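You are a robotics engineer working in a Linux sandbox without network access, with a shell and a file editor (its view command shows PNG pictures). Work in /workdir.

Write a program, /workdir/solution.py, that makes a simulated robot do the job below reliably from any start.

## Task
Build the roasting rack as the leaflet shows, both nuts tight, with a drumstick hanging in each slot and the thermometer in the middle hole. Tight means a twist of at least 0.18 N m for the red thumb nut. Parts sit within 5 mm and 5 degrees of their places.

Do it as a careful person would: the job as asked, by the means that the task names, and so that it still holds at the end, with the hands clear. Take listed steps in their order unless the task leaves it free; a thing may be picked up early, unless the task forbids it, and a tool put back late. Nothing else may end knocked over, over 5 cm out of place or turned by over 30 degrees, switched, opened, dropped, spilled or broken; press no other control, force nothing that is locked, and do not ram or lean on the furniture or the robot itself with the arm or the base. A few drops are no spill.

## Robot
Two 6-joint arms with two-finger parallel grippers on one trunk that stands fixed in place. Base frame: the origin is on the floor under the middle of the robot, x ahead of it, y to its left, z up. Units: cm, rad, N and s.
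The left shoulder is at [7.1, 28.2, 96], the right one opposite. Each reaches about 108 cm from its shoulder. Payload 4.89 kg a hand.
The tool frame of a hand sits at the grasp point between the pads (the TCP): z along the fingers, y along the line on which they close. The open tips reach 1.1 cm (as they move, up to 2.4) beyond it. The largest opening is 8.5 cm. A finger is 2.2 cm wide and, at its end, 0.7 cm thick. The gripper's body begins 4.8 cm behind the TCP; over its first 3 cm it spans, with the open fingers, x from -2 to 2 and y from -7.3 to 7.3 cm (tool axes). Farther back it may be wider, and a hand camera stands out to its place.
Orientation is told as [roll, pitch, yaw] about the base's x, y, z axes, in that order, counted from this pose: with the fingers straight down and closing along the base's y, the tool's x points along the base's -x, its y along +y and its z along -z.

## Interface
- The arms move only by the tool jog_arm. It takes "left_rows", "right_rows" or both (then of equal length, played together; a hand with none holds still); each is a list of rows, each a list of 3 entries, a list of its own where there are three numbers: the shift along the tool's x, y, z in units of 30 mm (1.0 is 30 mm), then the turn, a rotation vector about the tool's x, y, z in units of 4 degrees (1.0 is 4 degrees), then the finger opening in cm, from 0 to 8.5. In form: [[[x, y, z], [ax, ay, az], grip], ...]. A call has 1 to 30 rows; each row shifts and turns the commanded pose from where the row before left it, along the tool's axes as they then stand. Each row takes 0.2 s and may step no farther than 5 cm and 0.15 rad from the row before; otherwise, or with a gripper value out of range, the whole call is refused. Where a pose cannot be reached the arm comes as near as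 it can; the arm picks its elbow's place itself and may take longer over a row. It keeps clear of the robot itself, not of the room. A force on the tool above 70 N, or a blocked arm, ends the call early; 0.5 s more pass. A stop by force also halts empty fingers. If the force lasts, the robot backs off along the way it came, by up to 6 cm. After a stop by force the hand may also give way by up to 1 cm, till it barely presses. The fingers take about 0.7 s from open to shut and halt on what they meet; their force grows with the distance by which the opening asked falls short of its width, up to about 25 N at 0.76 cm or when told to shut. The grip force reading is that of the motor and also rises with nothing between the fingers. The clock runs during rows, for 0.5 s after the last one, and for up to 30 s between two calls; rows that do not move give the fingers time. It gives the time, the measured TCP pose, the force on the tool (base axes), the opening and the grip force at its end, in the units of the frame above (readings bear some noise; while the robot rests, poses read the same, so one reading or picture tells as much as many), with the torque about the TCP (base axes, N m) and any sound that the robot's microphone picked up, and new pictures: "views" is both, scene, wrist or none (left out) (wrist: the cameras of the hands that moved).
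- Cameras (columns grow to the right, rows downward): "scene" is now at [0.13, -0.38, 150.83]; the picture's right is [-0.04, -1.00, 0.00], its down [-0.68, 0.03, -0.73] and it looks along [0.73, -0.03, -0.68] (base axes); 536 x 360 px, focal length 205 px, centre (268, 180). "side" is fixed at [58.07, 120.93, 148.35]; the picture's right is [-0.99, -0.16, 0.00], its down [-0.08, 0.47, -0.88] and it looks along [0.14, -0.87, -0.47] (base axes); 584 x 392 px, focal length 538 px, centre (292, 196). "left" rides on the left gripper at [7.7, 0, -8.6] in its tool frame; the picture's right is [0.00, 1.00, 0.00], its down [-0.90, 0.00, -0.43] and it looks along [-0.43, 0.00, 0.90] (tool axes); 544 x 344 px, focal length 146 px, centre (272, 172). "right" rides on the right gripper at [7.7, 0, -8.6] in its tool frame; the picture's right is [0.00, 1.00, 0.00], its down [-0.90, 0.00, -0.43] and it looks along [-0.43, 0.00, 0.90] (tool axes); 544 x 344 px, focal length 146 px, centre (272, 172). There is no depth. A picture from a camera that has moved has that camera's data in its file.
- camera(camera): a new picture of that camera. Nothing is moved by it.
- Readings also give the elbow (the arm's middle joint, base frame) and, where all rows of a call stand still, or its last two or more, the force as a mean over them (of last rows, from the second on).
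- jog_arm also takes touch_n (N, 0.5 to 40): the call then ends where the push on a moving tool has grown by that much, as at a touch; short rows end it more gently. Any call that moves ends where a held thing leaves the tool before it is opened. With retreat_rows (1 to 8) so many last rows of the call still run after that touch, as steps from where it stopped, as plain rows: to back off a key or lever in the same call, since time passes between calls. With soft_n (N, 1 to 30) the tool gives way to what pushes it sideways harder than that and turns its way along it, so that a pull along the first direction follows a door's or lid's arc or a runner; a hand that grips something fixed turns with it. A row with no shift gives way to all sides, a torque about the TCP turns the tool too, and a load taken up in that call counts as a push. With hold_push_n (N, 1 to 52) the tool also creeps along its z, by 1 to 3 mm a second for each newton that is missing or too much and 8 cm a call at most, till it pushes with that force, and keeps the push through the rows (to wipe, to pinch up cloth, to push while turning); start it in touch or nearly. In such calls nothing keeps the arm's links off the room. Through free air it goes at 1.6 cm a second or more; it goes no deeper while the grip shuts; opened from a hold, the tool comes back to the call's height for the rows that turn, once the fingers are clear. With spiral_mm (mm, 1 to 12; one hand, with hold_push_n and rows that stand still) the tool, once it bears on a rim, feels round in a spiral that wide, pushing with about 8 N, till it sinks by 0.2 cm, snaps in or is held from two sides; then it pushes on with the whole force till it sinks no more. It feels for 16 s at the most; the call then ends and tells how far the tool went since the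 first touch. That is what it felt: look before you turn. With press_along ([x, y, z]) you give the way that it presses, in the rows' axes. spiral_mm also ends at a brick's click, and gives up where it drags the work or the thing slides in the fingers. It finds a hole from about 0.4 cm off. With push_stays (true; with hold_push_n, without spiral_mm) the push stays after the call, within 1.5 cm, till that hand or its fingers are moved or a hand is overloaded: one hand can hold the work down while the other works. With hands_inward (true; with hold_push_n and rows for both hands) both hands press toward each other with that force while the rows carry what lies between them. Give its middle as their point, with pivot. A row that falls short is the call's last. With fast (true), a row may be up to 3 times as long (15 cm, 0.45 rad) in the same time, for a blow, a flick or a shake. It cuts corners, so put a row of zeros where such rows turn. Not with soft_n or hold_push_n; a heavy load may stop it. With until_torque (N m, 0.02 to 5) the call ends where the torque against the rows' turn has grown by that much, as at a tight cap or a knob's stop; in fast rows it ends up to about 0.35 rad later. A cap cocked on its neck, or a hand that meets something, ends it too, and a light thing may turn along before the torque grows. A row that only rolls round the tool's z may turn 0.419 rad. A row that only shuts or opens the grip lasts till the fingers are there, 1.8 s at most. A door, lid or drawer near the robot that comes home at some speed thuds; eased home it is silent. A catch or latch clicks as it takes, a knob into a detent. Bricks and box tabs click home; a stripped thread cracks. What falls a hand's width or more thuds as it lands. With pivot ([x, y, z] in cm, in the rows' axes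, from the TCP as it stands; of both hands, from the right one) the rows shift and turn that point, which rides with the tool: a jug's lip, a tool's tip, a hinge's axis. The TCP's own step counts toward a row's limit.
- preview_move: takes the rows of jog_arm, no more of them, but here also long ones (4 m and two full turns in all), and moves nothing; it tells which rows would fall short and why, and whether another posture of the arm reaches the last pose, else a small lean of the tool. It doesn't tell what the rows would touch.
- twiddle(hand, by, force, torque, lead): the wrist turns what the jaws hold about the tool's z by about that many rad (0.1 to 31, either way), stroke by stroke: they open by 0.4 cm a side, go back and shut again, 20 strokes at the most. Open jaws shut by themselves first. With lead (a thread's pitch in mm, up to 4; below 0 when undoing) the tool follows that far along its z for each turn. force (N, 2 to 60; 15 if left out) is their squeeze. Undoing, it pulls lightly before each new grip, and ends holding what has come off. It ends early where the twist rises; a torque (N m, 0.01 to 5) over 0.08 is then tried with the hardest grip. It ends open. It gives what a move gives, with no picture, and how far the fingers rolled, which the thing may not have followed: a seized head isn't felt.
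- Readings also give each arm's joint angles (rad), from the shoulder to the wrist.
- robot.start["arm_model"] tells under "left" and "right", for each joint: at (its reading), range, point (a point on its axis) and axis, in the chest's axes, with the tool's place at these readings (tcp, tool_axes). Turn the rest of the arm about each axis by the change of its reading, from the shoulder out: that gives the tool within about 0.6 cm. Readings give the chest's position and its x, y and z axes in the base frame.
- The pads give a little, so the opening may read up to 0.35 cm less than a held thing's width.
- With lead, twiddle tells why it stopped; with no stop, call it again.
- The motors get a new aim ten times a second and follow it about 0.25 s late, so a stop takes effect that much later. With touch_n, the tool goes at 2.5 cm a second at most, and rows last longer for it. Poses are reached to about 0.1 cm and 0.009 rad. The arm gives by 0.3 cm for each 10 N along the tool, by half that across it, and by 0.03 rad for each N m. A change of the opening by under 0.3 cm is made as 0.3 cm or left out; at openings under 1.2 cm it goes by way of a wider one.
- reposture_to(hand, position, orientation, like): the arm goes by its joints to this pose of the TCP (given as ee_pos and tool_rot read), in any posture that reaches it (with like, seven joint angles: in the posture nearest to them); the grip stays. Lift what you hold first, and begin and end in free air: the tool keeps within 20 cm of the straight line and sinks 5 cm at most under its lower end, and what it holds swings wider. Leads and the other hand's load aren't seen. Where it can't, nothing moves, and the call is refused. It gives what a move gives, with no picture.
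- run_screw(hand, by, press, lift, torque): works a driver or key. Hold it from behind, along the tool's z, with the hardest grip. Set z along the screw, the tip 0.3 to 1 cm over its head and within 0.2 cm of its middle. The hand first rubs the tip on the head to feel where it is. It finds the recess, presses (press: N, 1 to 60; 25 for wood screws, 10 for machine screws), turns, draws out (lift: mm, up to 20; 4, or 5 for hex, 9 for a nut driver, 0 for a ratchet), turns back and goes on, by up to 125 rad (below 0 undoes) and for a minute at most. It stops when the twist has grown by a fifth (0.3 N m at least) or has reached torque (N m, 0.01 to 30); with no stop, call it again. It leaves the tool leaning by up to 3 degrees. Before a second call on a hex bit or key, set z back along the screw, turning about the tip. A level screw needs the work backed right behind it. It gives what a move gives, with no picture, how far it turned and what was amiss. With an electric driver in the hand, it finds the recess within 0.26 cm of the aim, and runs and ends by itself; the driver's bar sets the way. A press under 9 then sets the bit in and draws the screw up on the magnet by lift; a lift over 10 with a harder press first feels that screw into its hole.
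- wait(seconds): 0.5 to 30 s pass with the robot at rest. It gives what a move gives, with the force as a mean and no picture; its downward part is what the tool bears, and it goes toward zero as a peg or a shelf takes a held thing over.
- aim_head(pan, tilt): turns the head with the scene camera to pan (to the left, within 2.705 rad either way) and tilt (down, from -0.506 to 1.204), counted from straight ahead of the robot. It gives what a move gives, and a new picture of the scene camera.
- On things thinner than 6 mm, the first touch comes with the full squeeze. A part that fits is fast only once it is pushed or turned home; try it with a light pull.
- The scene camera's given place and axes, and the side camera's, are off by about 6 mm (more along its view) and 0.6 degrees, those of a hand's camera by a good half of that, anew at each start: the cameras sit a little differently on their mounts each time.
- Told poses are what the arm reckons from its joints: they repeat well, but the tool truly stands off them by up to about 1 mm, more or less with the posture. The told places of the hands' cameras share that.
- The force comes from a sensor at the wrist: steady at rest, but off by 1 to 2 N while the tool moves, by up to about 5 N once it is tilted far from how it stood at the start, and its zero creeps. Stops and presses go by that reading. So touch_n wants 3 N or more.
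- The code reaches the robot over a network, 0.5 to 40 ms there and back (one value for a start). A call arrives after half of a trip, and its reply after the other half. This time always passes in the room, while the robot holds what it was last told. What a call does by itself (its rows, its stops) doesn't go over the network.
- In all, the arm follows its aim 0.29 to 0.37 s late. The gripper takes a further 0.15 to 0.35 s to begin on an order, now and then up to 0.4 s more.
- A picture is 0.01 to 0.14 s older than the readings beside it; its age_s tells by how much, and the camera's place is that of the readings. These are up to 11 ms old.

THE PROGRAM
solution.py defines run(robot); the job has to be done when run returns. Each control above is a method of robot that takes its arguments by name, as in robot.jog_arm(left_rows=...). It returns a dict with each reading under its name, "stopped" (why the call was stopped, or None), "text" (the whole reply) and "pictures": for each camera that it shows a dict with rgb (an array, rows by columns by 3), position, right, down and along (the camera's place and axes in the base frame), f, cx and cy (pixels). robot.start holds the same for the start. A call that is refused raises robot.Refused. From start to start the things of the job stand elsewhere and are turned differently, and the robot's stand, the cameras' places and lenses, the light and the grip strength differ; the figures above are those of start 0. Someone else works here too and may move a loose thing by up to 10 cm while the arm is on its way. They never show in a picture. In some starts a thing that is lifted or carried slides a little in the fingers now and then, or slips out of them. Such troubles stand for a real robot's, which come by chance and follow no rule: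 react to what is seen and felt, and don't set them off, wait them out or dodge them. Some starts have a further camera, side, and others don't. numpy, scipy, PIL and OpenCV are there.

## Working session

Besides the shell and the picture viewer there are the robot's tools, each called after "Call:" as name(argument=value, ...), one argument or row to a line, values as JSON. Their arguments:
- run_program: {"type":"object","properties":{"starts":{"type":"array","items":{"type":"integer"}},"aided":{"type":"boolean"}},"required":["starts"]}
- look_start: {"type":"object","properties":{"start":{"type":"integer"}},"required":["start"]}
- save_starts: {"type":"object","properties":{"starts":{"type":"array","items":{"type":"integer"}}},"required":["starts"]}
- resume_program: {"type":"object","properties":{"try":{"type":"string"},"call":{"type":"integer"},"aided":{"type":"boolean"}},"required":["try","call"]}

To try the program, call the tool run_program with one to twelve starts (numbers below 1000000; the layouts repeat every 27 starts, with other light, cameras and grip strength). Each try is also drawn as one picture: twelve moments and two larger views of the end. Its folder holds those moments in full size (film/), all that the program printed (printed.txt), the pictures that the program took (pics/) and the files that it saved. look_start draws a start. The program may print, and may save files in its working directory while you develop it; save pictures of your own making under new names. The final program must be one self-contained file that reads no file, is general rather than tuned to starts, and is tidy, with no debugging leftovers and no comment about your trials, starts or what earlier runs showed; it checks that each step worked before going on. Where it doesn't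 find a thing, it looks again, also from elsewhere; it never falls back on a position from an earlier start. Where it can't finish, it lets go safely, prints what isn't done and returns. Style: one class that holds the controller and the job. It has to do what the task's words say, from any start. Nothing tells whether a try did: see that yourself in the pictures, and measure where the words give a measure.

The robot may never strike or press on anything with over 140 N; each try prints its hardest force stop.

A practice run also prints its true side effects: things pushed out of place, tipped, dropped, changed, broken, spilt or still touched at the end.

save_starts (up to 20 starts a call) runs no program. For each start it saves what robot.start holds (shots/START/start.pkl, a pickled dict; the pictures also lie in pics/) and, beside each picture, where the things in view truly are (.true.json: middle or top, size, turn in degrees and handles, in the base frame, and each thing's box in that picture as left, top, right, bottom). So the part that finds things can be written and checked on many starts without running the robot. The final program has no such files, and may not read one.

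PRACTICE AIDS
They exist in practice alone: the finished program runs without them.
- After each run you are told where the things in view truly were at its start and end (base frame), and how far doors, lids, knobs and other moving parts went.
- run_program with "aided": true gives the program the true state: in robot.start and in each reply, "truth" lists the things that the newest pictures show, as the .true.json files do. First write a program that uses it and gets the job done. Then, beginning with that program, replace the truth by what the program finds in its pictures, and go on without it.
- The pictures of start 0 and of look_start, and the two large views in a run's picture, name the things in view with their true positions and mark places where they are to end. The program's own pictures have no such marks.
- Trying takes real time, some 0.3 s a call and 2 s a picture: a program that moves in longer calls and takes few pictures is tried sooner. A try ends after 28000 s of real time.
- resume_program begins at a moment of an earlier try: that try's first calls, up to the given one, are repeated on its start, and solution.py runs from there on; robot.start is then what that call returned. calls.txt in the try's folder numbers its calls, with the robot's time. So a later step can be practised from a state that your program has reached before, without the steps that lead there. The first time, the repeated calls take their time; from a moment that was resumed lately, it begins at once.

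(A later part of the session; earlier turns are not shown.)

```bash
cd /workdir && cat src/e_handling.py
```

```text
def grasp(point, tilt, spin=0, depth=0.0, side=0.0):
    """The tool's pose in a part's axes, with the point so deep and so far aside between the pads."""
    return frame(point, aim(tilt, 0, spin)) @ frame((-side * np.cos(np.radians(spin)), 0, -depth))


def lying(middle, height, pitch=0, step=15):
    """Poses of a part on its side, with the given point of its axis at this height."""
    return [frame(height * Z, turn(Z, a) @ turn(Y, 90 - pitch)) @ frame(-middle * Z) for a in range(0, 360, step)]


# How each kind of part is handled:
#   width, opening, release   its width in the jaws, and their opening to take it and to let it go
#   lift, repeat, pivot       the lift that frees it, the angle by which it repeats about its z,
#                             and the angle by which it may pivot between the pads
#   grasps                    the best first
#   stands, hue               where the board holds it, or else the colour to seek it by
#   stowed, fallen, rests     its poses over the board: in the kit, after a fall, and when put aside

KINDS = {
    "post": Record(
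        width=1.4, opening=3.8, release=3.0, lift=5.0, repeat=90, pivot=3,
        middle=8.8 * Z, stands=POST_HOLES, hue=None,
        grasps=[grasp(10.2 * Z, 55)] + [grasp(9.5 * Z, 55, spin, 2.5) for spin in (0, 180)],
        stowed=[frame()], fallen=lying(8.8, 1.0, step=10), rests=lying(8.8, 0.7, step=90)),
    "rail": Record(
        width=4.24, opening=4.8, release=4.8, lift=3.0, repeat=360, pivot=4,
        middle=0 * Z, stands=[RAIL_REST], hue=None,
        grasps=[grasp((-3.05, y, 1.25), 40, 180) for y in (0, -5.64, 5.64)],
        stowed=[frame()], fallen=[frame(h * Z, turn(Z, a)) for a in range(-30, 31, 3) for h in (1.8, 4)], rests=[]),
    "nut": Record(
        width=2.55, opening=4.4, release=3.8, lift=3.0, repeat=15, pivot=1.2,
        middle=0.8 * Z, stands=None, hue=(-0.2, 0.21),
        grasps=[grasp(2.65 * Z, 0)] + [grasp(0.8 * Z, tilt, spin, 2.1, 0.35) for tilt in (25, 45) for spin in (0, 180)],
        stowed=[frame()] + lying(0.8, -0.1, step=30),
        fallen=[frame(NUT_HEIGHT * Z, turn(Y, 180))] + lying(0.8, 1.4, step=30), rests=[frame()]),
    "drumstick": Record(
        width=4.2, opening=5.5, release=4.8, lift=4.0, repeat=6, pivot=5,
        middle=-1.5 * Z, stands=None, hue=(0.18, 0.5),
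        grasps=[grasp(-2.3 * Z, tilt, 0, 0.9) for tilt in (70, 76, 82)],
        stowed=lying(0, 2.5, step=180), fallen=lying(-3, 2.4, -7), rests=lying(-3, 2.15, step=90)),
    "thermometer": Record(
        width=4.16, opening=6.0, release=5.0, lift=7.5, repeat=15, pivot=3,
        middle=0.65 * Z, stands=[PROBE_REST], hue=None,
        grasps=[grasp(0.2 * Z, 35, 0, 2.2, 1.0)],
        stowed=[frame()], fallen=lying(0, 2.1, 16), rests=lying(0, 2.1, 16, step=90)),
}
KIT = (("rail", 1), ("post", 2), ("thermometer", 1), ("drumstick", 6), ("nut", 2))

# How far a pose may be off before a look, along and about its axes.

FIXED = (0, 0, 0, 0, 0, 0)
LEVEL = (1, 1, 0, 0, 0, 2)
RESTING = (1, 1, 0.03, 0.3, 0.3, 5)
LOOSE = (1.5, 1.5, 1.5, 12, 12, 12)
STANDING = (0.04, 0.1, 0.02, 0.3, 0.3, 1)
LET_GO = (0.4, 0.4, 0.4, 3, 3, 2)
BUILT = {"socket": (0.3, 0.3, 0.03, 0, 0, 0), "post": (0.12, 0.12, 0, 0.4, 0.4, 0.5),
         "rail": (0.1, 0.1, 0.05, 0.1, 0.3, 0.3)}
MOUNT = (0.4, 0.4, 0.6, 0.4, 0.4, 0.4)

SEEN = 0.25                         # the least support of a thing that is there
MARGIN, ARM_MARGIN = 2.5, 6.0       # kept on the way, to things and between the arms
PARK = {hand: frame((55, 45 * side, 115), aim()) for hand, side in SIDE.items()}
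TIGHT = 0.28                        # N m, with some to spare over what the nuts need


def thing(name, kind, pose):
    return Record(name=name, kind=kind, pose=pose, shape=OUTLINES.get(kind), play=FIXED, hinge=frame(),
                  blockers=None, support=0.0, grip=None, seated=False, lost=False, failed=[])


def middle_of(part):
    return at(part.pose, KINDS[part.kind].middle if part.kind in KINDS else 0 * Z)


def nearest(views, point):
    return sorted(views, key=lambda view: norm(at(view.pose) - point))[:6]


def is_plausible(part, views, solids):
    """Whether a part could be where it seems: clear of other things, and of its own colour."""
    if clearance(np.r_[middle_of(part), 0][None], solids) < 0.3:
        return False
    if lean(part.pose) > 30 and clearance(as_balls(placed(SOLIDS[part.kind], part.pose)), solids) < -0.7:
        return False
    if not KINDS[part.kind].hue:
        return True
    points = middle_of(part) + 0.5 * np.vstack([np.eye(3), -np.eye(3)])
    views = [view for view in nearest(views, points[0]) if not hidden(at(view.pose), points, solids).any()]
    tinted, free = np.sum([np.zeros((2, 6))] + [coloured(view, points, KINDS[part.kind].hue) for view in views], (0, 2))
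    return tinted > 0.5 * free


def variants(kind, poses):
    """All poses that look the same as these, by the part's symmetry."""
    spins = [frame(axes=turn(Z, a)) for a in range(0, 360, KINDS[kind].repeat)]
    return np.array([pose @ spin for pose in poses for spin in spins])


def apart(a, b):
    """A measure of the way between two poses, in cm."""
    return norm(at(a) - at(b)) + 12 * norm(swing(a, b))


def backed(pose, distance):
    return pose @ frame(-distance * Z)


def straight(hand, start, end, step, angle=0.12):
    """The straight way for this hand, turning the long way round where the wrist's stop demands it."""
    poses = between(start, end, step, angle)
    rolls = posture(hand, np.concatenate([start[None], poses]))[1]
    windings = int(round((rolls[-1] - np.unwrap(rolls)[-1]) / (2 * np.pi)))
    return between(start, end, step, angle, windings) if windings else poses
```

```bash
cd /workdir && sed -n 312,472p src/f_job.py
```

```text
                own = self.overview(hand, back)
                if self.calibrate(hand, own):
                    break
            else:
                raise LookupError(f"the {hand} camera does not make out the pan")
            views += own
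        self.find_kit(views)

    def find_kit(self, views):
        self.measure(views, (self.pan, (1, 1, 1, 0, 0, 2)))
        level = self.pan.pose @ frame(BOARD_LEVEL * Z)
        boards = self.search("board", views, [frame(axes=level[:3, :3])], [at(level)], play=LEVEL, span=8)
        if not boards:
            raise LookupError("the board was not found")
        self.board = boards[0]
        self.things += [self.board, thing("stands", "stands", self.board.pose), self.pan]
        self.things += [thing(hand + " socket", "socket", self.pan.pose @ frame(side * POST_SPAN * Y))
                        for hand, side in SIDE.items()]
        for item in self.things[2:]:
            item.seated = True
        self.things += self.search_board("tray", views, [frame()], play=LEVEL, count=2)
        for kind, count in KIT:
            self.find_parts(kind, count, views)

    def find_parts(self, kind, count, views):
        how = KINDS[kind]
        parts = self.search_board(kind, views, how.stowed, spots=how.stands, count=count)
        if len(parts) < count:
            views = views + self.overview("left", 6) + self.overview("right", 6)
            parts = self.search_board(kind, views, how.stowed, spots=how.stands, count=count)
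        if len(parts) < count:
            parts = self.search_board(kind, views, how.stowed + how.fallen, play=LOOSE, count=count)
        if len(parts) < count:
            raise LookupError(f"{len(parts)} of {count} {kind}s were found")
        self.things += parts

    def parts(self, kind):
        return [item for item in self.things if item.kind == kind]

    def watch(self, hand, points, *but, eyes=()):
        """Brings a hand's camera to where it sees the points well, and from another side than the eyes."""
        middle = np.mean(points, 0)
        ways = grid((15, 55, 20), (-90, 90, 15), (16, 36, 4), (-35, 35, 35))
        poses = np.array([self.tool(hand)] + [sighting(middle, aim(tilt, heading), distance, right)
                                              for tilt, heading, distance, right in ways])
        poses = poses[self.room(hand, poses, self.opening[hand]) > MARGIN + 0.1]
        solids, costs = np.vstack([self.solids(*but), self.arm_solids(OTHER[hand])]), []
        for pose in poses:
            camera = pose @ CAMERA
            sight, seen = middle - at(camera), at(inv(camera), points)
            framed = (np.abs(seen[:, 0]) < 1.5 * seen[:, 2]) & (np.abs(seen[:, 1] / seen[:, 2] + 0.42) < 0.6)
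            alike = [(unit(sight[:2]) @ unit((middle - eye)[:2])) ** 2 for eye in eyes]
            costs.append(norm(sight) / 6 + 3 * max(alike, default=0) + 2 * abs(unit(sight)[2] + 0.5)
                         + 10 * np.mean(hidden(at(camera), points, solids) | ~framed) + apart(pose, self.tool(hand)) / 40)
        for k in np.argsort(costs)[:8]:
            legs = self.route(hand, poses[k])
            if legs is not None:
                return self.follow(hand, legs, 1.0)
        raise RuntimeError(f"the {hand} hand has no place to watch from")

    def find_again(self, part):
        """Looks for a part that is not where it was: first on that side of the board, then all over."""
        how, views, part.lost = KINDS[part.kind], [], True
        hands = sorted(SIDE, key=lambda hand: -SIDE[hand] * (part.pose[1, 3] - self.pan.pose[1, 3]))
        for back in (0, 8):
            for hand in hands:
                views += self.overview(hand, back)
                poses = how.fallen + how.stowed * (how.stands is None)
                for found in self.search_board(part.kind, views, poses, play=LOOSE):
                    part.pose, part.lost = found.pose, False
                    if self.examine(part, LOOSE):
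                        if lean(part.pose) < 15 and part.kind == "nut":
                            part.pose = frame(middle_of(part) - how.middle)
                        return
                    part.lost = True
        raise LookupError(f"the {part.name} was not found again")

    def examine(self, part, play):
        """Measures a part from three sides, close by."""
        hand = "left" if part.pose[1, 3] > 0 else "right"
        self.park(OTHER[hand])
        views = []
        for _ in range(3):
            self.watch(hand, middle_of(part) + np.vstack([np.eye(3), -np.eye(3)[:2]]), part,
                       eyes=[at(view.pose) for view in views])
            views.append(self.look(hand))
        return self.measure(views, (part, play))

    # Taking and leaving

    def easiest(self, hand, part, poses, grasp, gap, entry, back):
        """The easiest way to have this grasp on a part at one of the poses, which it enters or leaves by entry."""
        poses = variants(part.kind, poses)
        tools = poses @ grasp
        outside = tools.copy()
        outside[:, :3, 3] += entry
        stages = tools, outside, backed(tools, back)
        room = np.min([self.room(hand, stage, gap, part, other_arm=False) for stage in stages], 0)
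        spare, roll = np.min([posture(hand, stage)[0] for stage in stages], 0), posture(hand, tools)[1]
        cost = (np.maximum(1.5 - room, 0) + 10 * np.maximum(0.15 - room, 0) + np.maximum(2 - spare, 0) / 2
                + 0.2 * np.abs(roll) + 2 * np.abs(tools[:, 1, 2]) + np.array([lean(pose) for pose in poses]) / 5)
        if self.held[hand]:
            cost += np.array([apart(tool, self.tool(hand)) for tool in outside]) / 10
        cost[room < -0.4] = np.inf
        best = cost.argmin()
        return Record(cost=cost[best] - min(map(lean, poses)) / 5, hand=hand, tool=tools[best], pose=poses[best])

    def ways(self, part, poses, gap, entry, back=6.5, count=None):
        """The easiest way for each hand and grasp."""
        ways = []
        for (rank, grasp), hand in itertools.product(enumerate(KINDS[part.kind].grasps[:count]), SIDE):
            way = self.easiest(hand, part, poses, grasp, gap, entry, back)
            way.cost, way.key = way.cost + 0.25 * rank + part.failed.count((hand, rank)), (hand, rank)
            ways.append(way)
        return ways

    def resting_places(self, part):
        """Poses on the board with free room round them, the nearest first."""
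        if part.kind == "rail":
            return [self.board.pose @ frame(RAIL_REST)]
        spots = grid((-BOARD[0] + 3.5, BOARD[0] - 3, 2.5), (-36, 36, 4), 0)
        poses = np.array([self.board.pose @ shifted(rest, spot) for spot in spots for rest in KINDS[part.kind].rests])
        poses = poses[clearance(carried(as_balls(SOLIDS[part.kind]), poses), self.solids(part, self.board)) > 2.5]
        return sorted(poses, key=lambda pose: norm(at(pose) - at(part.pose)))

    def plan(self, seat):
        """Which part to take for a seat and how, and where to put it down if it needs a new grasp."""
        how, plans = KINDS[seat.kind], []
        side = np.sign(seat.final()[1, 3] - self.pan.pose[1, 3])
        parts = [part for part in self.parts(seat.kind) if not part.seated and not part.lost]
        takes = {part.name: self.ways(part, [part.pose], how.opening, how.lift * Z) for part in parts}
        puts = {part.name: self.ways(part, seat.poses(), how.release, seat.entry, 2.4, seat.grasps) for part in parts}
        for part in parts:
            plans += [Record(cost=take.cost + put.cost - side * take.pose[1, 3] / 30, part=part, take=take, stop=None)
                      for take, put in zip(takes[part.name], puts[part.name])]
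        if not any(plan.cost < np.inf for plan in plans):
            for part, rest in ((part, rest) for part in parts for rest in self.resting_places(part)):
                stops = self.ways(part, [rest], how.opening, how.lift * Z)
                onward = min(stop.cost + put.cost for stop, put in zip(stops, puts[part.name]))
                plans += [Record(cost=take.cost + stop.cost + onward + norm(at(take.pose) - at(rest)) / 20,
                                 part=part, take=take, stop=rest) for take, stop in zip(takes[part.name], stops)]
        if not any(plan.cost < np.inf for plan in plans):
            raise RuntimeError(f"no {seat.kind} can be taken to its place")
        return min(plans, key=lambda plan: plan.cost)

    def fetch(self, seat):
        """Takes up a part for a seat, and tells with which hand."""
        for _ in range(8):
            for part in self.parts(seat.kind):
                if part.lost:
                    self.find_again(part)
            plan = self.plan(seat)
            hand = plan.take.hand
            try:
                taken = self.take(hand, plan.part, inv(plan.part.pose) @ plan.take.tool)
            except RuntimeError:
                plan.part.failed += [] if plan.part.lost else [plan.take.key]
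                raise
            if taken:
                if plan.stop is None:
                    return hand
```

Call:
run_program(
  starts=[3,5,14,26],
  aided=true,
)

```text
start 3: the program ran to its end; ended at 270 s after 172 calls; force stops 0; side effects: leg nut1 is still touched; picture: runs/027_start3/film.png
truly, at the start (base frame, cm): rack post middle [70.5, 44.5, 84.6], turned -90.0 degrees; rack post middle [70.5, 37.5, 84.6], turned -90.0 degrees; slotted rail middle [97.0, 6.0, 77.0], turned -90.0 degrees; spiced drumstick middle [87.0, 46.0, 77.9], turned -90.0 degrees; spiced drumstick middle [87.0, 39.4, 77.9], turned -90.0 degrees; spiced drumstick middle [87.0, 32.8, 77.9], turned -90.0 degrees; spiced drumstick middle [87.0, -20.8, 77.9], turned -90.0 degrees; spiced drumstick middle [87.0, -27.4, 77.9], turned -90.0 degrees; spiced drumstick middle [87.0, -34.0, 77.9], turned -90.0 degrees; oven thermometer middle [70.5, -32.5, 80.1], turned -90.0 degrees; red thumb nut middle [73.8, -9.7, 76.2], turned 166.0 degrees; red thumb nut middle [66.4, -9.8, 76.2], turned 142.0 degrees; ribbed meat tray middle [87.0, 39.4, 76.3], turned -90.0 degrees; ribbed meat tray middle [87.0, -27.4, 76.3], turned -90.0 degrees
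truly, at the end (base frame, cm): rack post middle [84.1, 24.6, 84.6], turned -90.0 degrees; rack post middle [84.4, -12.6, 84.6], turned -90.0 degrees; slotted rail middle [84.1, 5.9, 92.5], turned -90.0 degrees; spiced drumstick middle [87.0, 46.0, 77.9], turned -90.0 degrees; spiced drumstick middle [87.0, 39.4, 77.9], turned -90.0 degrees; spiced drumstick middle [87.0, 32.8, 77.9], turned -90.0 degrees; spiced drumstick middle [87.0, -20.8, 77.9], turned -90.0 degrees; spiced drumstick middle [87.0, -27.4, 77.9], turned -90.0 degrees; spiced drumstick middle [87.0, -34.0, 77.9], turned -90.0 degrees; oven thermometer middle [70.5, -32.5, 80.1], turned -90.0 degrees; red thumb nut middle [73.8, -9.7, 76.2], turned 166.0 degrees; red thumb nut middle [84.3, -12.8, 94.9], turned 141.0 degrees; ribbed meat tray middle [87.0, -27.4, 76.3], turned -90.0 degrees; drip pan middle [84.5, 6.0, 77.2], turned -90.0 degrees; white prep board middle [83.0, 6.0, 78.4], turned -90.0 degrees; rack leaflet middle [116.5, 6.7, 87.3], turned -95.0 degrees
 free = self.force(hand)
  File "solution.py", line 1498, in g
    if t: say('  ->',t)
       ^
ValueError: The truth value of an array with more than one element is ambiguous. Use a.any() or a.all()

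real 319 s, robot 270 s, views 42

start 5: the program ran to its end; ended at 255 s after 170 calls; force stops 0; side effects: leg nut1 is still touched; picture: runs/027_start5/film.png
truly, at the start (base frame, cm): rack post middle [75.5, 34.5, 84.6], turned -90.0 degrees; rack post middle [75.5, 27.5, 84.6], turned -90.0 degrees; slotted rail middle [102.1, -4.0, 77.0], turned -90.0 degrees; spiced drumstick middle [92.0, 36.0, 77.9], turned -90.0 degrees; spiced drumstick middle [92.0, 29.4, 77.9], turned -90.0 degrees; spiced drumstick middle [92.0, 22.8, 77.9], turned -90.0 degrees; spiced drumstick middle [92.0, -30.8, 77.9], turned -90.0 degrees; spiced drumstick middle [92.0, -37.4, 77.9], turned -90.0 degrees; spiced drumstick middle [92.0, -44.0, 77.9], turned -90.0 degrees; oven thermometer middle [75.5, -42.5, 80.1], turned -90.0 degrees; red thumb nut middle [104.3, -33.1, 76.2], turned -124.0 degrees; red thumb nut middle [71.4, -25.1, 76.2], turned -86.0 degrees
truly, at the end (base frame, cm): rack post middle [89.2, 14.6, 84.6], turned -90.0 degrees; rack post middle [89.2, -22.6, 84.6], turned -90.0 degrees; slotted rail middle [89.2, -4.0, 92.5], turned -90.0 degrees; spiced drumstick middle [92.0, 36.0, 77.9], turned -90.0 degrees; spiced drumstick middle [92.0, 29.4, 77.9], turned -90.0 degrees; spiced drumstick middle [92.0, 22.8, 77.9], turned -90.0 degrees; spiced drumstick middle [92.0, -30.8, 77.9], turned -90.0 degrees; spiced drumstick middle [92.0, -37.4, 77.9], turned -90.0 degrees; spiced drumstick middle [92.0, -44.0, 77.9], turned -90.0 degrees; oven thermometer middle [75.5, -42.5, 80.1], turned -90.0 degrees; red thumb nut middle [104.3, -33.1, 76.2], turned -124.0 degrees; red thumb nut middle [89.4, -22.6, 94.9], turned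 -85.0 degrees; ribbed meat tray middle [92.0, -37.4, 76.3], turned -90.0 degrees; drip pan middle [89.5, -4.0, 77.2], turned -90.0 degrees; white prep board middle [88.0, -4.0, 78.4], turned -90.0 degrees; rack leaflet middle [122.1, -3.3, 87.3], turned -99.0 degrees
 free = self.force(hand)
  File "solution.py", line 1498, in g
    if t: say('  ->',t)
       ^
ValueError: The truth value of an array with more than one element is ambiguous. Use a.any() or a.all()

real 311 s, robot 255 s, views 42

start 14: the program ran to its end; ended at 264 s after 172 calls; force stops 0; side effects: leg nut0 is still touched; picture: runs/027_start14/film.png
truly, at the start (base frame, cm): rack post middle [75.5, 44.5, 84.6], turned -90.0 degrees; rack post middle [75.5, 37.5, 84.6], turned -90.0 degrees; slotted rail middle [102.0, 6.0, 77.0], turned -90.0 degrees; spiced drumstick middle [92.0, 46.0, 77.9], turned -90.0 degrees; spiced drumstick middle [92.0, 39.4, 77.9], turned -90.0 degrees; spiced drumstick middle [92.0, 32.8, 77.9], turned -90.0 degrees; spiced drumstick middle [92.0, -20.8, 77.9], turned -90.0 degrees; spiced drumstick middle [92.0, -27.4, 77.9], turned -90.0 degrees; spiced drumstick middle [92.0, -34.0, 77.9], turned -90.0 degrees; oven thermometer middle [75.5, -32.5, 80.1], turned -90.0 degrees; red thumb nut middle [71.0, -25.5, 76.2], turned -29.0 degrees; red thumb nut middle [70.4, 7.6, 76.2], turned -149.0 degrees; ribbed meat tray middle [92.0, -27.4, 76.3], turned -90.0 degrees; white prep board middle [88.0, 6.0, 78.4], turned -90.0 degrees; drip pan middle [89.5, 6.0, 77.2], turned -90.0 degrees
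truly, at the end (base frame, cm): rack post middle [89.1, 24.6, 84.6], turned -90.0 degrees; rack post middle [89.2, -12.6, 84.6], turned -90.0 degrees; slotted rail middle [89.1, 5.9, 92.5], turned -90.0 degrees; spiced drumstick middle [92.0, 46.0, 77.9], turned -90.0 degrees; spiced drumstick middle [92.0, 39.4, 77.9], turned -90.0 degrees; spiced drumstick middle [92.0, 32.8, 77.9], turned -90.0 degrees; spiced drumstick middle [92.0, -20.8, 77.9], turned -90.0 degrees; spiced drumstick middle [92.0, -27.4, 77.9], turned -90.0 degrees; spiced drumstick middle [92.0, -34.0, 77.9], turned -90.0 degrees; oven thermometer middle [75.5, -32.5, 80.1], turned -90.0 degrees; red thumb nut middle [89.4, -12.7, 94.6], turned -28.0 degrees; red thumb nut middle [70.4, 7.6, 76.2], turned -149.0 degrees; ribbed meat tray middle [92.0, -27.4, 76.3], turned -90.0 degrees; drip pan middle [89.5, 6.0, 77.2], turned -90.0 degrees; white prep board middle [88.0, 6.0, 78.4], turned -90.0 degrees; rack leaflet middle [123.3, 8.9, 87.3], turned -96.0 degrees
 free = self.force(hand)
  File "solution.py", line 1498, in g
    if t: say('  ->',t)
       ^
ValueError: The truth value of an array with more than one element is ambiguous. Use a.any() or a.all()

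real 314 s, robot 264 s, views 42

start 26: the program ran to its end; ended at 271 s after 173 calls; force stops 0; side effects: leg nut1 is still touched; picture: runs/027_start26/film.png
truly, at the start (base frame, cm): rack post middle [75.5, 49.5, 84.6], turned -90.0 degrees; rack post middle [75.5, 42.5, 84.6], turned -90.0 degrees; slotted rail middle [102.0, 11.0, 77.0], turned -90.0 degrees; spiced drumstick middle [92.0, 51.0, 77.9], turned -90.0 degrees; spiced drumstick middle [92.0, 44.4, 77.9], turned -90.0 degrees; spiced drumstick middle [92.0, 37.8, 77.9], turned -90.0 degrees; spiced drumstick middle [92.0, -15.8, 77.9], turned -90.0 degrees; spiced drumstick middle [92.0, -22.4, 77.9], turned -90.0 degrees; spiced drumstick middle [92.0, -29.0, 77.9], turned -90.0 degrees; oven thermometer middle [75.5, -27.5, 80.1], turned -90.0 degrees; red thumb nut middle [77.5, 13.6, 76.2], turned -112.0 degrees; red thumb nut middle [72.1, 12.7, 76.2], turned 110.0 degrees; ribbed meat tray middle [92.0, 44.4, 76.3], turned -90.0 degrees; white prep board middle [88.0, 11.0, 78.4], turned -90.0 degrees
truly, at the end (base frame, cm): rack post middle [89.2, 29.6, 84.6], turned -90.0 degrees; rack post middle [89.3, -7.6, 84.6], turned -90.0 degrees; slotted rail middle [89.1, 11.1, 92.5], turned -90.0 degrees; spiced drumstick middle [92.0, 51.0, 77.9], turned -90.0 degrees; spiced drumstick middle [92.0, 44.4, 77.9], turned -90.0 degrees; spiced drumstick middle [92.0, 37.8, 77.9], turned -90.0 degrees; spiced drumstick middle [92.0, -15.8, 77.9], turned -90.0 degrees; spiced drumstick middle [92.0, -22.4, 77.9], turned -90.0 degrees; spiced drumstick middle [92.0, -29.0, 77.9], turned -90.0 degrees; oven thermometer middle [75.5, -27.5, 80.1], turned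 -90.0 degrees; red thumb nut middle [77.5, 13.6, 76.2], turned -112.0 degrees; red thumb nut middle [89.1, -7.5, 94.8], turned 109.0 degrees; ribbed meat tray middle [92.0, -22.4, 76.3], turned -90.0 degrees; drip pan middle [89.5, 11.0, 77.2], turned -90.0 degrees; white prep board middle [88.0, 11.0, 78.4], turned -90.0 degrees; rack leaflet middle [120.9, 6.5, 87.3], turned -89.0 degrees
 free = self.force(hand)
  File "solution.py", line 1498, in g
    if t: say('  ->',t)
       ^
ValueError: The truth value of an array with more than one element is ambiguous. Use a.any() or a.all()

real 324 s, robot 271 s, views 42
```

```bash
cd /workdir && cat tools/devtail.py && cat tools/build.py && cat tools/resume.py
```

```text
# ---- dev wrapper ----
import pickle, time, traceback, copy
np.set_printoptions(precision=2,suppress=True,linewidth=170)
TRUE={'post':('post',8.8),'rail':('rail',None),'nut':('nut',.8),'drumstick':('drum',0),'thermometer':('thermo',-2.75),'pan':('pan',None),'socket':('pan',None),'tray':('tray',None)}
DEV=Record(truth=[],log=[],out=[],views=[],job=None,t0=time.time(),depth=0)
def say(*a):
    DEV.out.append('%6.1f '%DEV.job.reading['time']+'  '*DEV.depth+' '.join(str(x) for x in a))
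def centre_of(t):
    return at(t.pose,{'post':(0,0,8.8),'rail':(-.12,0,-.2),'nut':(0,0,.8),'thermometer':(0,0,-2.75),'pan':(.27,0,-1.8),'socket':(.27,-18.62*SIDE.get(t.name[:-7],0),-1.8),'tray':(0,0,.95)}.get(t.kind,(0,0,0)))
def versus(t,truth=None):
    truth=DEV.truth if truth is None else truth
    c=centre_of(t); s='%s sup %.2f at %s lean %.1f'%(t.name,t.support,c,lean(t.pose))
    T=[u for u in truth if t.kind in TRUE and TRUE[t.kind][0] in u['name']]
    if T:
        u=min(T,key=lambda u:norm(u['centre']-c)); s+='/%s E%s'%(u['tilt'],c-u['centre'])
    return s
class Proxy:
    def __init__(s,r): s.r=r; s.start=r.start; s.Refused=r.Refused; s.n=0
    def __getattr__(s,k):
        def f(**a):
            r=getattr(s.r,k)(**a); s.n+=1
            if k=='camera':
                new=r.get('truth') or []
                DEV.last=r['pictures'][a['camera']]; DEV.new=new
                DEV.truth=new+[u for u in DEV.truth if not any(u['name']==w['name'] and norm(np.subtract(u['centre'],w['centre']))<2.5 for w in new)]
            elif r['stopped'] and 'as much as was asked' not in r['stopped']: say('#%d'%s.n,k,'STOP',r['stopped'][:110])
            return r
        return f
_look=RackBuilder.look
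def look(self,camera):
    v=_look(self,camera); v.id=len(DEV.views)
    DEV.views.append(dict(png=cv2.imencode('.png',DEV.last['rgb'])[1],free=np.packbits(v.free>0),shape=v.free.shape,f=v.f,centre=v.centre,view=v,other_arm=v.other_arm,camera=camera,truth=DEV.new,time=self.reading['time'],call=self.robot.n,told={k:x for k,x in DEV.last.items() if k!='rgb'},
        tool=self.tool(camera) if camera in SIDE else None,gap=self.gap(camera) if camera in SIDE else None))
    return v
RackBuilder.look=look
def snap(t): return dict(name=t.name,kind=t.kind,pose=t.pose.copy(),shape=getattr(t.shape,'__name__',None),play=t.play,hinge=t.hinge,blockers=t.blockers,support=t.support)
_measure=RackBuilder.measure
def measure(self,views,*wanted,**kw):
    before=[w[0].pose.copy() for w in wanted]; r=_measure(self,views,*wanted,**kw)
    truth=[u for v in views for u in DEV.views[v.id]['truth']]
    for w,b in zip(wanted,before): say('M%d'%len(DEV.log),versus(w[0],truth),'mv %.2f'%norm(at(b)-at(w[0].pose)))
    DEV.log.append(dict(views=[v.id for v in views],before=before,after=[snap(w[0]) for w in wanted]))
    return r
RackBuilder.measure=measure
_search=RackBuilder.search
def search(self,kind,views,*a,**kw):
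    t=time.time(); r=_search(self,kind,views,*a,**kw); truth=[u for v in views for u in DEV.views[v.id]['truth']]
    if kw.get('span')!=1 or not r: say('search',kind,'%.1fs'%(time.time()-t),len(r))
    for x in r: say('S%d'%len(DEV.log),versus(x,truth))
    DEV.log.append(dict(views=[v.id for v in views],before=[x.pose for x in r],after=[snap(x) for x in r]))
    return r
RackBuilder.search=search
def trace(name,show=lambda s,a,r:''):
    if not hasattr(RackBuilder,name): return
    f=getattr(RackBuilder,name)
    def g(self,*a,**k):
        say('#%d'%self.robot.n,name,*[x if isinstance(x,str) else x.name for x in a if isinstance(x,str) or hasattr(x,'name')]); DEV.depth+=1
        try: r=f(self,*a,**k)
        except (RuntimeError,LookupError) as e:
            if not getattr(e,'told',0):
                say('!!!',e if type(e) in (RuntimeError,LookupError) else traceback.format_exc()); e.told=1; DEV.bad=getattr(DEV,'bad',0)+1
                if DEV.bad>5: raise Exception('dev: too many troubles')
            raise
        finally: DEV.depth-=1
        t=show(self,a,r)
        if t: say('  ->',t)
        return r
    setattr(RackBuilder,name,g)
def hs(s,h): 
    r=s.reading; return 'p %s F %s T %s gap %s/%s'%(r[h+'_ee_pos'],r[h+'_wrist_force'],r[h+'_torque'],r[h+'_finger_gap'],r[h+'_grasp_force'])
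def rv(T): return np.r_[T[:3,3],np.degrees(Rotation.from_matrix(T[:3,:3]).as_rotvec())]
trace('find_pan',lambda s,a,r:versus(s.pan))
trace('calibrate',lambda s,a,r:'%s views %d pan %s'%(rv(s.mount[a[0]]),len(a[1]),at(s.pan.pose)))
trace('feel',lambda s,a,r:'%s short %s %s'%(r,at(a[1])-at(s.tool(a[0])),hs(s,a[0])))
trace('force',lambda s,a,r:r)
_sj=RackBuilder.set_jaws
def sj(s,h,o):
    _sj(s,h,o)
    if 3.5<o<4.3 and o!=3.8: say('jaws %.2f gap %s/%s'%(o,s.gap(h),s.reading[h+'_grasp_force']))
RackBuilder.set_jaws=sj
_inst=RackBuilder.install
def inst(s,seat):
    s.call('wait',seconds=.5); DEV.snaps[seat.name]=dict(call=s.robot.n,things=[dict(name=t.name,kind=t.kind,pose=t.pose.tolist(),seated=t.seated) for t in s.things],mount={h:m.tolist() for h,m in s.mount.items()},opening=dict(s.opening))
    return _inst(s,seat)
RackBuilder.install=inst; DEV.snaps={}
def peek(s,h,tag):
    s.robot.camera(camera=OTHER[h]); T=DEV.new; c=at(s.tool(h))
    d=min([u for u in T if 'drum' in u['name']],key=lambda u:abs(u['centre'][1]-c[1])+abs(u['centre'][2]-88),default=None); r=[u['centre'] for u in T if 'rail' in u['name']]
    if d and r: say('peek',tag,np.subtract(d['centre'],r[0]),'tilt',d['tilt'],'rail',r[0])
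def peeked(name):
    f=getattr(RackBuilder,name)
    def g(s,h,*a,**k):
        p=s.held[h]; on=name=='nudge' or (p and p.kind=='drumstick' and lean(p.pose)<30)
        if on and name=='release': peek(s,h,'held')
        r=f(s,h,*a,**k)
        if on: peek(s,h,name)
        return r
    setattr(RackBuilder,name,g)
peeked('release'); peeked('nudge')
trace('close_on',lambda s,a,r:hs(s,a[0]))
for n in 'take_stock install take find_again put_down align release start_thread tighten inspect recover put_aside nudge'.split(): trace(n)
def run(robot):
    DEV.job=job=RackBuilder(Proxy(robot))
    try: (globals().get('dev_main') or RackBuilder.build)(job)
    except Exception: DEV.out.append(traceback.format_exc()); print(traceback.format_exc()[-200:])
    for v in DEV.views: v['pose']=v.pop('view').pose
    pickle.dump(dict(snaps=DEV.snaps,views=DEV.views,log=DEV.log,things=[snap(t) for t in job.things],mount=job.mount),open('log.pkl','wb'))
    open('dev.txt','w').write('\n'.join(DEV.out)+'\n')
    print('real %.0f s, robot %.0f s, views %d'%(time.time()-DEV.t0,job.reading['time'],len(DEV.views)))
    for l in DEV.out:
        if 0: print(l[:140])
"build.py [dev|final] [extra dev file]: concatenates src into solution.py"
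import glob,sys
src=''.join(open(f).read() for f in sorted(glob.glob('/workdir/src/[a-z]_*.py')))
open('/workdir/rack.py','w').write(src)
mode=sys.argv[1] if len(sys.argv)>1 else 'dev'
if mode=='dev':
    src+='\n\n'+open('/workdir/tools/devtail.py').read()
    for f in sys.argv[2:]: src+='\n\n'+open(f).read()
open('/workdir/solution.py','w').write(src)
print(mode,len(src.splitlines()),'lines')
"resume.py RUN 'seat name' [last seat name]: builds a dev solution that goes on from that seat; prints the call number"
import pickle,sys,subprocess
S=pickle.load(open('/workdir/runs/%s/log.pkl'%sys.argv[1],'rb'))['snaps']; name=[k for k in S if sys.argv[2] in k][0]; s=S[name]
open('/tmp/res.py','w').write('''
def dev_main(job):
    s=%r
    job.mount={h:np.array(m) for h,m in s['mount'].items()}; job.opening=s['opening']
    for t in s['things']:
        x=thing(t['name'],t['kind'],np.array(t['pose'])); x.seated=t['seated']; job.things.append(x)
    job.pan,job.board=job.parts('pan')[0],job.parts('board')[0]
    seats=job.seats
    def rest():
        on=False
        for seat in seats():
            on=on or seat.name==%r
            if on: yield seat
            if on and %r in seat.name: return
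    job.seats=rest; job.take_stock=lambda:None; job.build()
'''%(s,name,(sys.argv[3:] or ['none'])[0]))
subprocess.run(['python','/workdir/tools/build.py','dev','/tmp/res.py']); print(name,'call',s['call'])
```

```bash
cd /workdir && cat src/a_geometry.py src/b_shapes.py
```

```text
"""Builds the roasting rack: posts, rail, nuts, drumsticks and thermometer.

Parts are found by fitting their outlines to the hand cameras' pictures. One hand carries
a part while the other watches, so that the part and its seat are measured together.
"""
import contextlib
import itertools
from types import SimpleNamespace as Record

import cv2
import numpy as np
from numpy.linalg import inv, norm
from scipy.sparse.csgraph import dijkstra
from scipy.spatial.transform import Rotation

X, Y, Z = np.eye(3)
DOWNWARD = np.diag([-1.0, 1.0, -1.0])
GREY = np.array([0.33, 0.34, 0.33])
RED = np.array([1.0, -0.5, -0.5])


def unit(vector):
    return vector / np.maximum(norm(vector, axis=-1, keepdims=True), 1e-9)


def turn(axis, degrees):
    return Rotation.from_rotvec(np.radians(degrees) * unit(np.asarray(axis, float))).as_matrix()


def frame(origin=(0, 0, 0), axes=np.eye(3)):
    pose = np.eye(4)
    pose[:3, :3], pose[:3, 3] = axes, origin
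    return pose


def at(pose, points=(0, 0, 0)):
    return np.asarray(points, float) @ pose[:3, :3].T + pose[:3, 3]


def shifted(pose, shift):
    return frame(pose[:3, 3] + shift, pose[:3, :3])


def twist(vector):
    return frame(vector[:3], Rotation.from_rotvec(vector[3:]).as_matrix())


def grid(*spans):
    """All points of a grid; each span is (from, to, step) or one value."""
    lines = [np.arange(s[0], s[1] + 1e-6, s[2]) if np.ndim(s) else [float(s)] for s in spans]
    return np.stack(np.meshgrid(*lines, indexing="ij"), -1).reshape(-1, len(spans))


def aim(tilt=0.0, heading=0.0, spin=0.0):
    """Tool axes: fingers down, spun about the vertical, then tilted toward the heading."""
    return turn(Z, heading) @ turn(Y, -tilt) @ turn(Z, spin) @ DOWNWARD


def swing(start, end):
    """The shortest turn from one pose to another, as a rotation vector in the first one's axes."""
    return Rotation.from_matrix(start[:3, :3].T @ end[:3, :3]).as_rotvec()


def between(start, end, step, angle, windings=0):
    """Poses on the straight way from start to end, with whole extra turns about the tool's z."""
    shift, rotation = at(end) - at(start), swing(start, end)
    whole = norm(rotation + 2 * np.pi * windings * Z) + abs(windings) * norm(rotation[:2])
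    count = int(np.ceil(max(norm(shift) / step, whole / angle, 1)))
    share = np.arange(1, count + 1)[:, None] / count
    poses = np.tile(np.eye(4), (count, 1, 1))
    poses[:, :3, 3] = at(start) + share * shift
    turns = Rotation.from_rotvec(share * rotation) * Rotation.from_rotvec(share * 2 * np.pi * windings * Z)
    poses[:, :3, :3] = start[:3, :3] @ turns.as_matrix()
    return poses


def lean(pose):
    """The angle between a pose's z and the vertical, in degrees."""
    return np.degrees(np.arccos(np.clip(pose[2, 2], -1, 1)))


def levelled(pose):
    return frame(at(pose), turn(Z, np.degrees(np.arctan2(-pose[0, 1], pose[1, 1]))))


# Solids are rounded boxes, one to a row: middle, axes, half sizes, radius.

def box(middle, half=(0, 0, 0), radius=0.0):
    return np.r_[middle, np.eye(3).ravel(), half, radius][None]


def placed(solids, pose):
    axes = pose[:3, :3] @ solids[:, 3:12].reshape(-1, 3, 3)
    return np.column_stack([at(pose, solids[:, :3]), axes.reshape(-1, 9), solids[:, 12:]])


def as_solids(balls):
    return np.column_stack([balls[:, :3], np.tile(box((0, 0, 0))[0, 3:15], (len(balls), 1)), balls[:, 3]])


def as_balls(solids):
    balls = []
    for solid in solids:
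        inner = max(solid[12:15].min(), 0.5)
        lines = [np.linspace(-h, h, int(np.ceil(2 * h / 1.3)) + 1) for h in np.maximum(solid[12:15] - inner, 0)]
        points = np.array(list(itertools.product(*lines))) @ solid[3:12].reshape(3, 3).T + solid[:3]
        balls.append(np.column_stack([points, np.full(len(points), solid[15] + inner * solid[12:15].all())]))
    return np.vstack(balls)


def in_solids(points, solids):
    axes = solids[:, 3:12].reshape(-1, 3, 3)
    local = (points @ axes.transpose(1, 0, 2).reshape(3, -1)).reshape(points.shape[:-1] + (-1, 3))
    return local - np.einsum("mi,mij->mj", solids[:, :3], axes)


def clearance(balls, solids):
    """The least distance from a set of balls (middle, radius) to the solids."""
    beyond = np.abs(in_solids(balls[..., :3], solids)) - solids[:, 12:15]
    distance = norm(np.maximum(beyond, 0), axis=-1) + np.minimum(beyond.max(-1), 0) - solids[:, 15]
    return (distance.min(-1) - balls[..., 3]).min(-1)


def hidden(eye, points, solids):
    """Which points the solids hide from the eye."""
    start = in_solids(eye, solids)
    way = in_solids(points + 0.45 * unit(eye - points), solids) - start + 1e-9
    half = solids[:, 12:15] + 0.85 * solids[:, 15:]
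    first, second = (-half - start) / way, (half - start) / way
    enter, leave = np.minimum(first, second).max(-1), np.maximum(first, second).min(-1)
    return ((enter < leave) & (enter < 1) & (enter > 0)).any(-1)


# The robot's build.

SIDE = {"left": 1, "right": -1}
OTHER = {"left": "right", "right": "left"}
UPPER_ARM, FOREARM, WRIST_OFFSET, WRIST_LINK, HAND_LENGTH = 42.5, 39.2, 13.4, 10.0, 24.2
ROLL_LIMIT = 2.94
CAMERA = frame((7.7, 0, -8.6), turn(Y, -25.5) @ turn(Z, 90))


def finger_reach(gap):
    """How far the finger tips stand beyond the TCP."""
    return 2.4 - 1.3 * (gap / 8.5) ** 2.5


def hand_balls(gap):
    inner, tip = gap / 2, finger_reach(gap)
    finger = [(x, inner + 0.35, tip - back, 0.36) for x in (-0.75, 0, 0.75) for back in (0.36, 1.1, 1.9, 2.7, 3.4)]
    finger += [(0, inner + 0.8, tip - back, 0.5) for back in (1.4, 2.3, 3.2)]
    finger += [(0, inner + 2.5, tip - 5.0, 0.9), (0, 4.3 + 0.5 * inner, tip - 6.8, 0.9),
               (0, 5.4 + 0.2 * inner, -7.0, 1.0), (0, 4.0, -8.2, 1.3), (0, 1.5, -6.9, 2.0)]
    finger += [(x, y, z, 0.9) for x in (-1.05, 1.05)
               for y, z in ((inner + 0.9, tip - 4.4), (0.6 * inner + 1.1, tip - 6.2))]
    body = [(0, 0, -z, 4.3) for z in (12, 15, 18, 21, 24, 27)]
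    body += [(-4.6, 0, -9.5, 2.3), (8.2, 0, -9.7, 2.1), (5.3, 0, -11.3, 1.2)]
    return np.vstack([finger, np.multiply(finger, (1, -1, 1, 1)), body])


def posture(hand, poses):
    """For each pose of the tool: the reach to spare, the wrist's roll and balls round the arm."""
    base = np.array([6.0, 42.0 * SIDE[hand], 96.0])
    along = poses[:, :3, 2]
    wrist = poses[:, :3, 3] - HAND_LENGTH * along - base
    bearing = np.arctan2(wrist[:, 1], wrist[:, 0]) + SIDE[hand] * np.arcsin(
        WRIST_OFFSET / np.maximum(norm(wrist[:, :2], axis=1), WRIST_OFFSET))
    ahead = np.stack([np.cos(bearing), np.sin(bearing), 0 * bearing], 1)
    left = np.cross(Z, ahead)
    link = unit(np.cross(along, left))
    hub = wrist - WRIST_LINK * link
    end = hub - left * np.sum(hub * left, 1, keepdims=True)
    span = norm(end, axis=1)
    bend = np.arccos(np.clip((span ** 2 + UPPER_ARM ** 2 - FOREARM ** 2) / (2 * span * UPPER_ARM), -1, 1))
    rise = (np.arctan2(end[:, 2], np.sum(end * ahead, 1)) + bend)[:, None]
    elbow = UPPER_ARM * (np.cos(rise) * ahead + np.sin(rise) * Z)
    inward = -SIDE[hand] * left
    chain = [(wrist, 5.0), ((wrist + hub) / 2, 5.0), (hub, 5.5), ((hub + end) / 2, 5.5), (end, 7.2),
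             (end - 3 * inward, 5.5), (elbow, 7.0), (elbow + 13.8 * inward, 7.0)]
    chain += [(end + k * (elbow - end) / 6, 5.0) for k in range(1, 6)]
    balls = np.stack([np.column_stack([base + p, np.full(len(p), r)]) for p, r in chain], 1)
    spare = np.where(np.abs(np.sum(along * left, 1)) < 0.93, UPPER_ARM + FOREARM - span, -1)
    roll = np.arctan2(np.sum(link * poses[:, :3, 1], 1), -np.sum(link * poses[:, :3, 0], 1))
    return spare, roll, balls


def carried(balls, poses):
    middles = balls[:, :3] @ poses[:, :3, :3].transpose(0, 2, 1) + poses[:, None, :3, 3]
    return np.concatenate([middles, np.broadcast_to(balls[:, 3:], middles.shape[:2] + (1,))], -1)


def sighting(target, axes, distance, right=0.0, up=8.0):
    """The pose of the tool whose camera sees the target from this far, so many degrees off centre."""
    seen = unit(np.array([np.tan(np.radians(right)), -np.tan(np.radians(up)), 1]))
    return frame(target - axes @ at(CAMERA, distance * seen), axes)


# An outline is an array with a row for each sample of an edge: its place, its direction,
# the way outward, and a tint. The tint is the colour in which the inside exceeds the
# outside; zero accepts any contrast.

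def samples(points, along, outward, tint=(0, 0, 0)):
    return np.hstack([np.broadcast_to(np.asarray(a, float), np.shape(points))
                      for a in (points, along, outward, tint)]).reshape(-1, 12)


def line(a, b, outward, step, tint=(0, 0, 0)):
    a, b = np.asarray(a, float), np.asarray(b, float)
    count = max(1, int(round(norm(b - a) / step)))
    share = (np.arange(count)[:, None] + 1.0) / (count + 1.0)
    return samples(a + share * (b - a), unit(b - a), outward, tint)


def circle(centre, radius, count, tint=(0, 0, 0)):
    angle = 2 * np.pi * (np.arange(count) + 0.5) / count
    outward = np.stack([np.cos(angle), np.sin(angle), 0 * angle], 1)
    return samples(centre + radius * outward, np.cross(Z, outward), outward, tint)


def rectangle(half_x, half_y, centre=(0, 0)):
    return np.array([(-1, -1), (1, -1), (1, 1), (-1, 1)]) * (half_x, half_y) + centre


def face(corners, height, step, tint=(0, 0, 0)):
    ring = np.column_stack([corners, np.full(len(corners), height)])
    return np.vstack([line(a, b, unit(np.cross(b - a, Z)), step, tint)
                      for a, b in zip(ring, np.roll(ring, -1, 0))])


def against_background(eye, rim, way):
    """What belongs to the silhouette of an upper (way 1) or lower (way -1) rim."""
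    side_seen = np.sum((eye - rim[:, :3]) * rim[:, 6:9], 1) > 0
    rim[:, 8] = way
    return rim[side_seen != (way * (eye[2] - rim[:, 2]) > 0)]


def prism(eye, corners, low, high, step, upright_step, tint=(0, 0, 0)):
    """The silhouette of an upright prism; its corners run anticlockwise."""
    edges = [against_background(eye, face(corners, z, step, tint), way) for z, way in ((high, 1), (low, -1))]
    ring = np.column_stack([corners, np.zeros(len(corners))])
    normals = unit(np.cross(np.roll(ring, -1, 0) - ring, Z))
    seen = np.sum((eye - ring) * normals, 1) > 0
    for k in np.flatnonzero(seen != np.roll(seen, 1)):
        edges.append(line(ring[k] + low * Z, ring[k] + high * Z, normals[k] + normals[k - 1], upright_step, tint))
    return np.vstack(edges)


def cylinder(eye, radius, low, high, step, tint=(0, 0, 0)):
    """The silhouette of an upright cylinder."""
    count = max(10, int(6.3 * radius / step))
    edges = [against_background(eye, circle(z * Z, radius, count, tint), way) for z, way in ((high, 1), (low, -1))]
    distance = np.hypot(eye[0], eye[1])
    if distance > 1.2 * radius:
        for side in (-1, 1):
            outward = turn(Z, side * np.degrees(np.arccos(radius / distance))) @ unit(eye * (1, 1, 0))
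            edges.append(line(radius * outward + low * Z, radius * outward + high * Z, outward, step, tint))
    return np.vstack(edges)


def beside(eye, outline, radius, height):
    """The samples that show beside a level disc."""
    way = eye - outline[:, :3]
    return outline[norm(outline[:, :2] + way[:, :2] * (height - outline[:, 2:3]) / way[:, 2:], axis=1) > radius]


def lathe(eye, profile, step, tint=(0, 0, 0)):
    """The silhouette of a smooth body of revolution; the profile lists (height, radius)."""
    profile = np.asarray(profile, float)
    length = np.r_[0, np.cumsum(norm(np.diff(profile, axis=0), axis=1))]
    where = np.linspace(0, length[-1], int(length[-1] / 0.05))
    height, radius = (cv2.GaussianBlur(np.interp(where, length, c)[:, None], (1, 0), 0, sigmaY=3,
                                       borderType=cv2.BORDER_REPLICATE)[:, 0] for c in profile.T)
    out, up = unit(np.stack([np.gradient(height), -np.gradient(radius)], 1)).T
    cosine = (out * radius - up * (eye[2] - height)) / (out * np.hypot(eye[0], eye[1]) + 1e-9)
    edges, grazing = [np.zeros((0, 12))], np.abs(cosine) < 1
    for side in (-1, 1):
        angle = np.arctan2(eye[1], eye[0]) + side * np.arccos(cosine[grazing])
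        radial = np.stack([np.cos(angle), np.sin(angle), 0 * angle], 1)
        points = radial * radius[grazing, None] + height[grazing, None] * Z
        normals = radial * out[grazing, None] + up[grazing, None] * Z
        run = np.cumsum(norm(np.diff(points, axis=0, prepend=points[:1]), axis=1))
        keep = np.unique(run // step, return_index=True)[1]
        edges.append(samples(points, unit(np.cross(normals, eye - points)), normals, tint)[keep])
    return np.vstack(edges)
```

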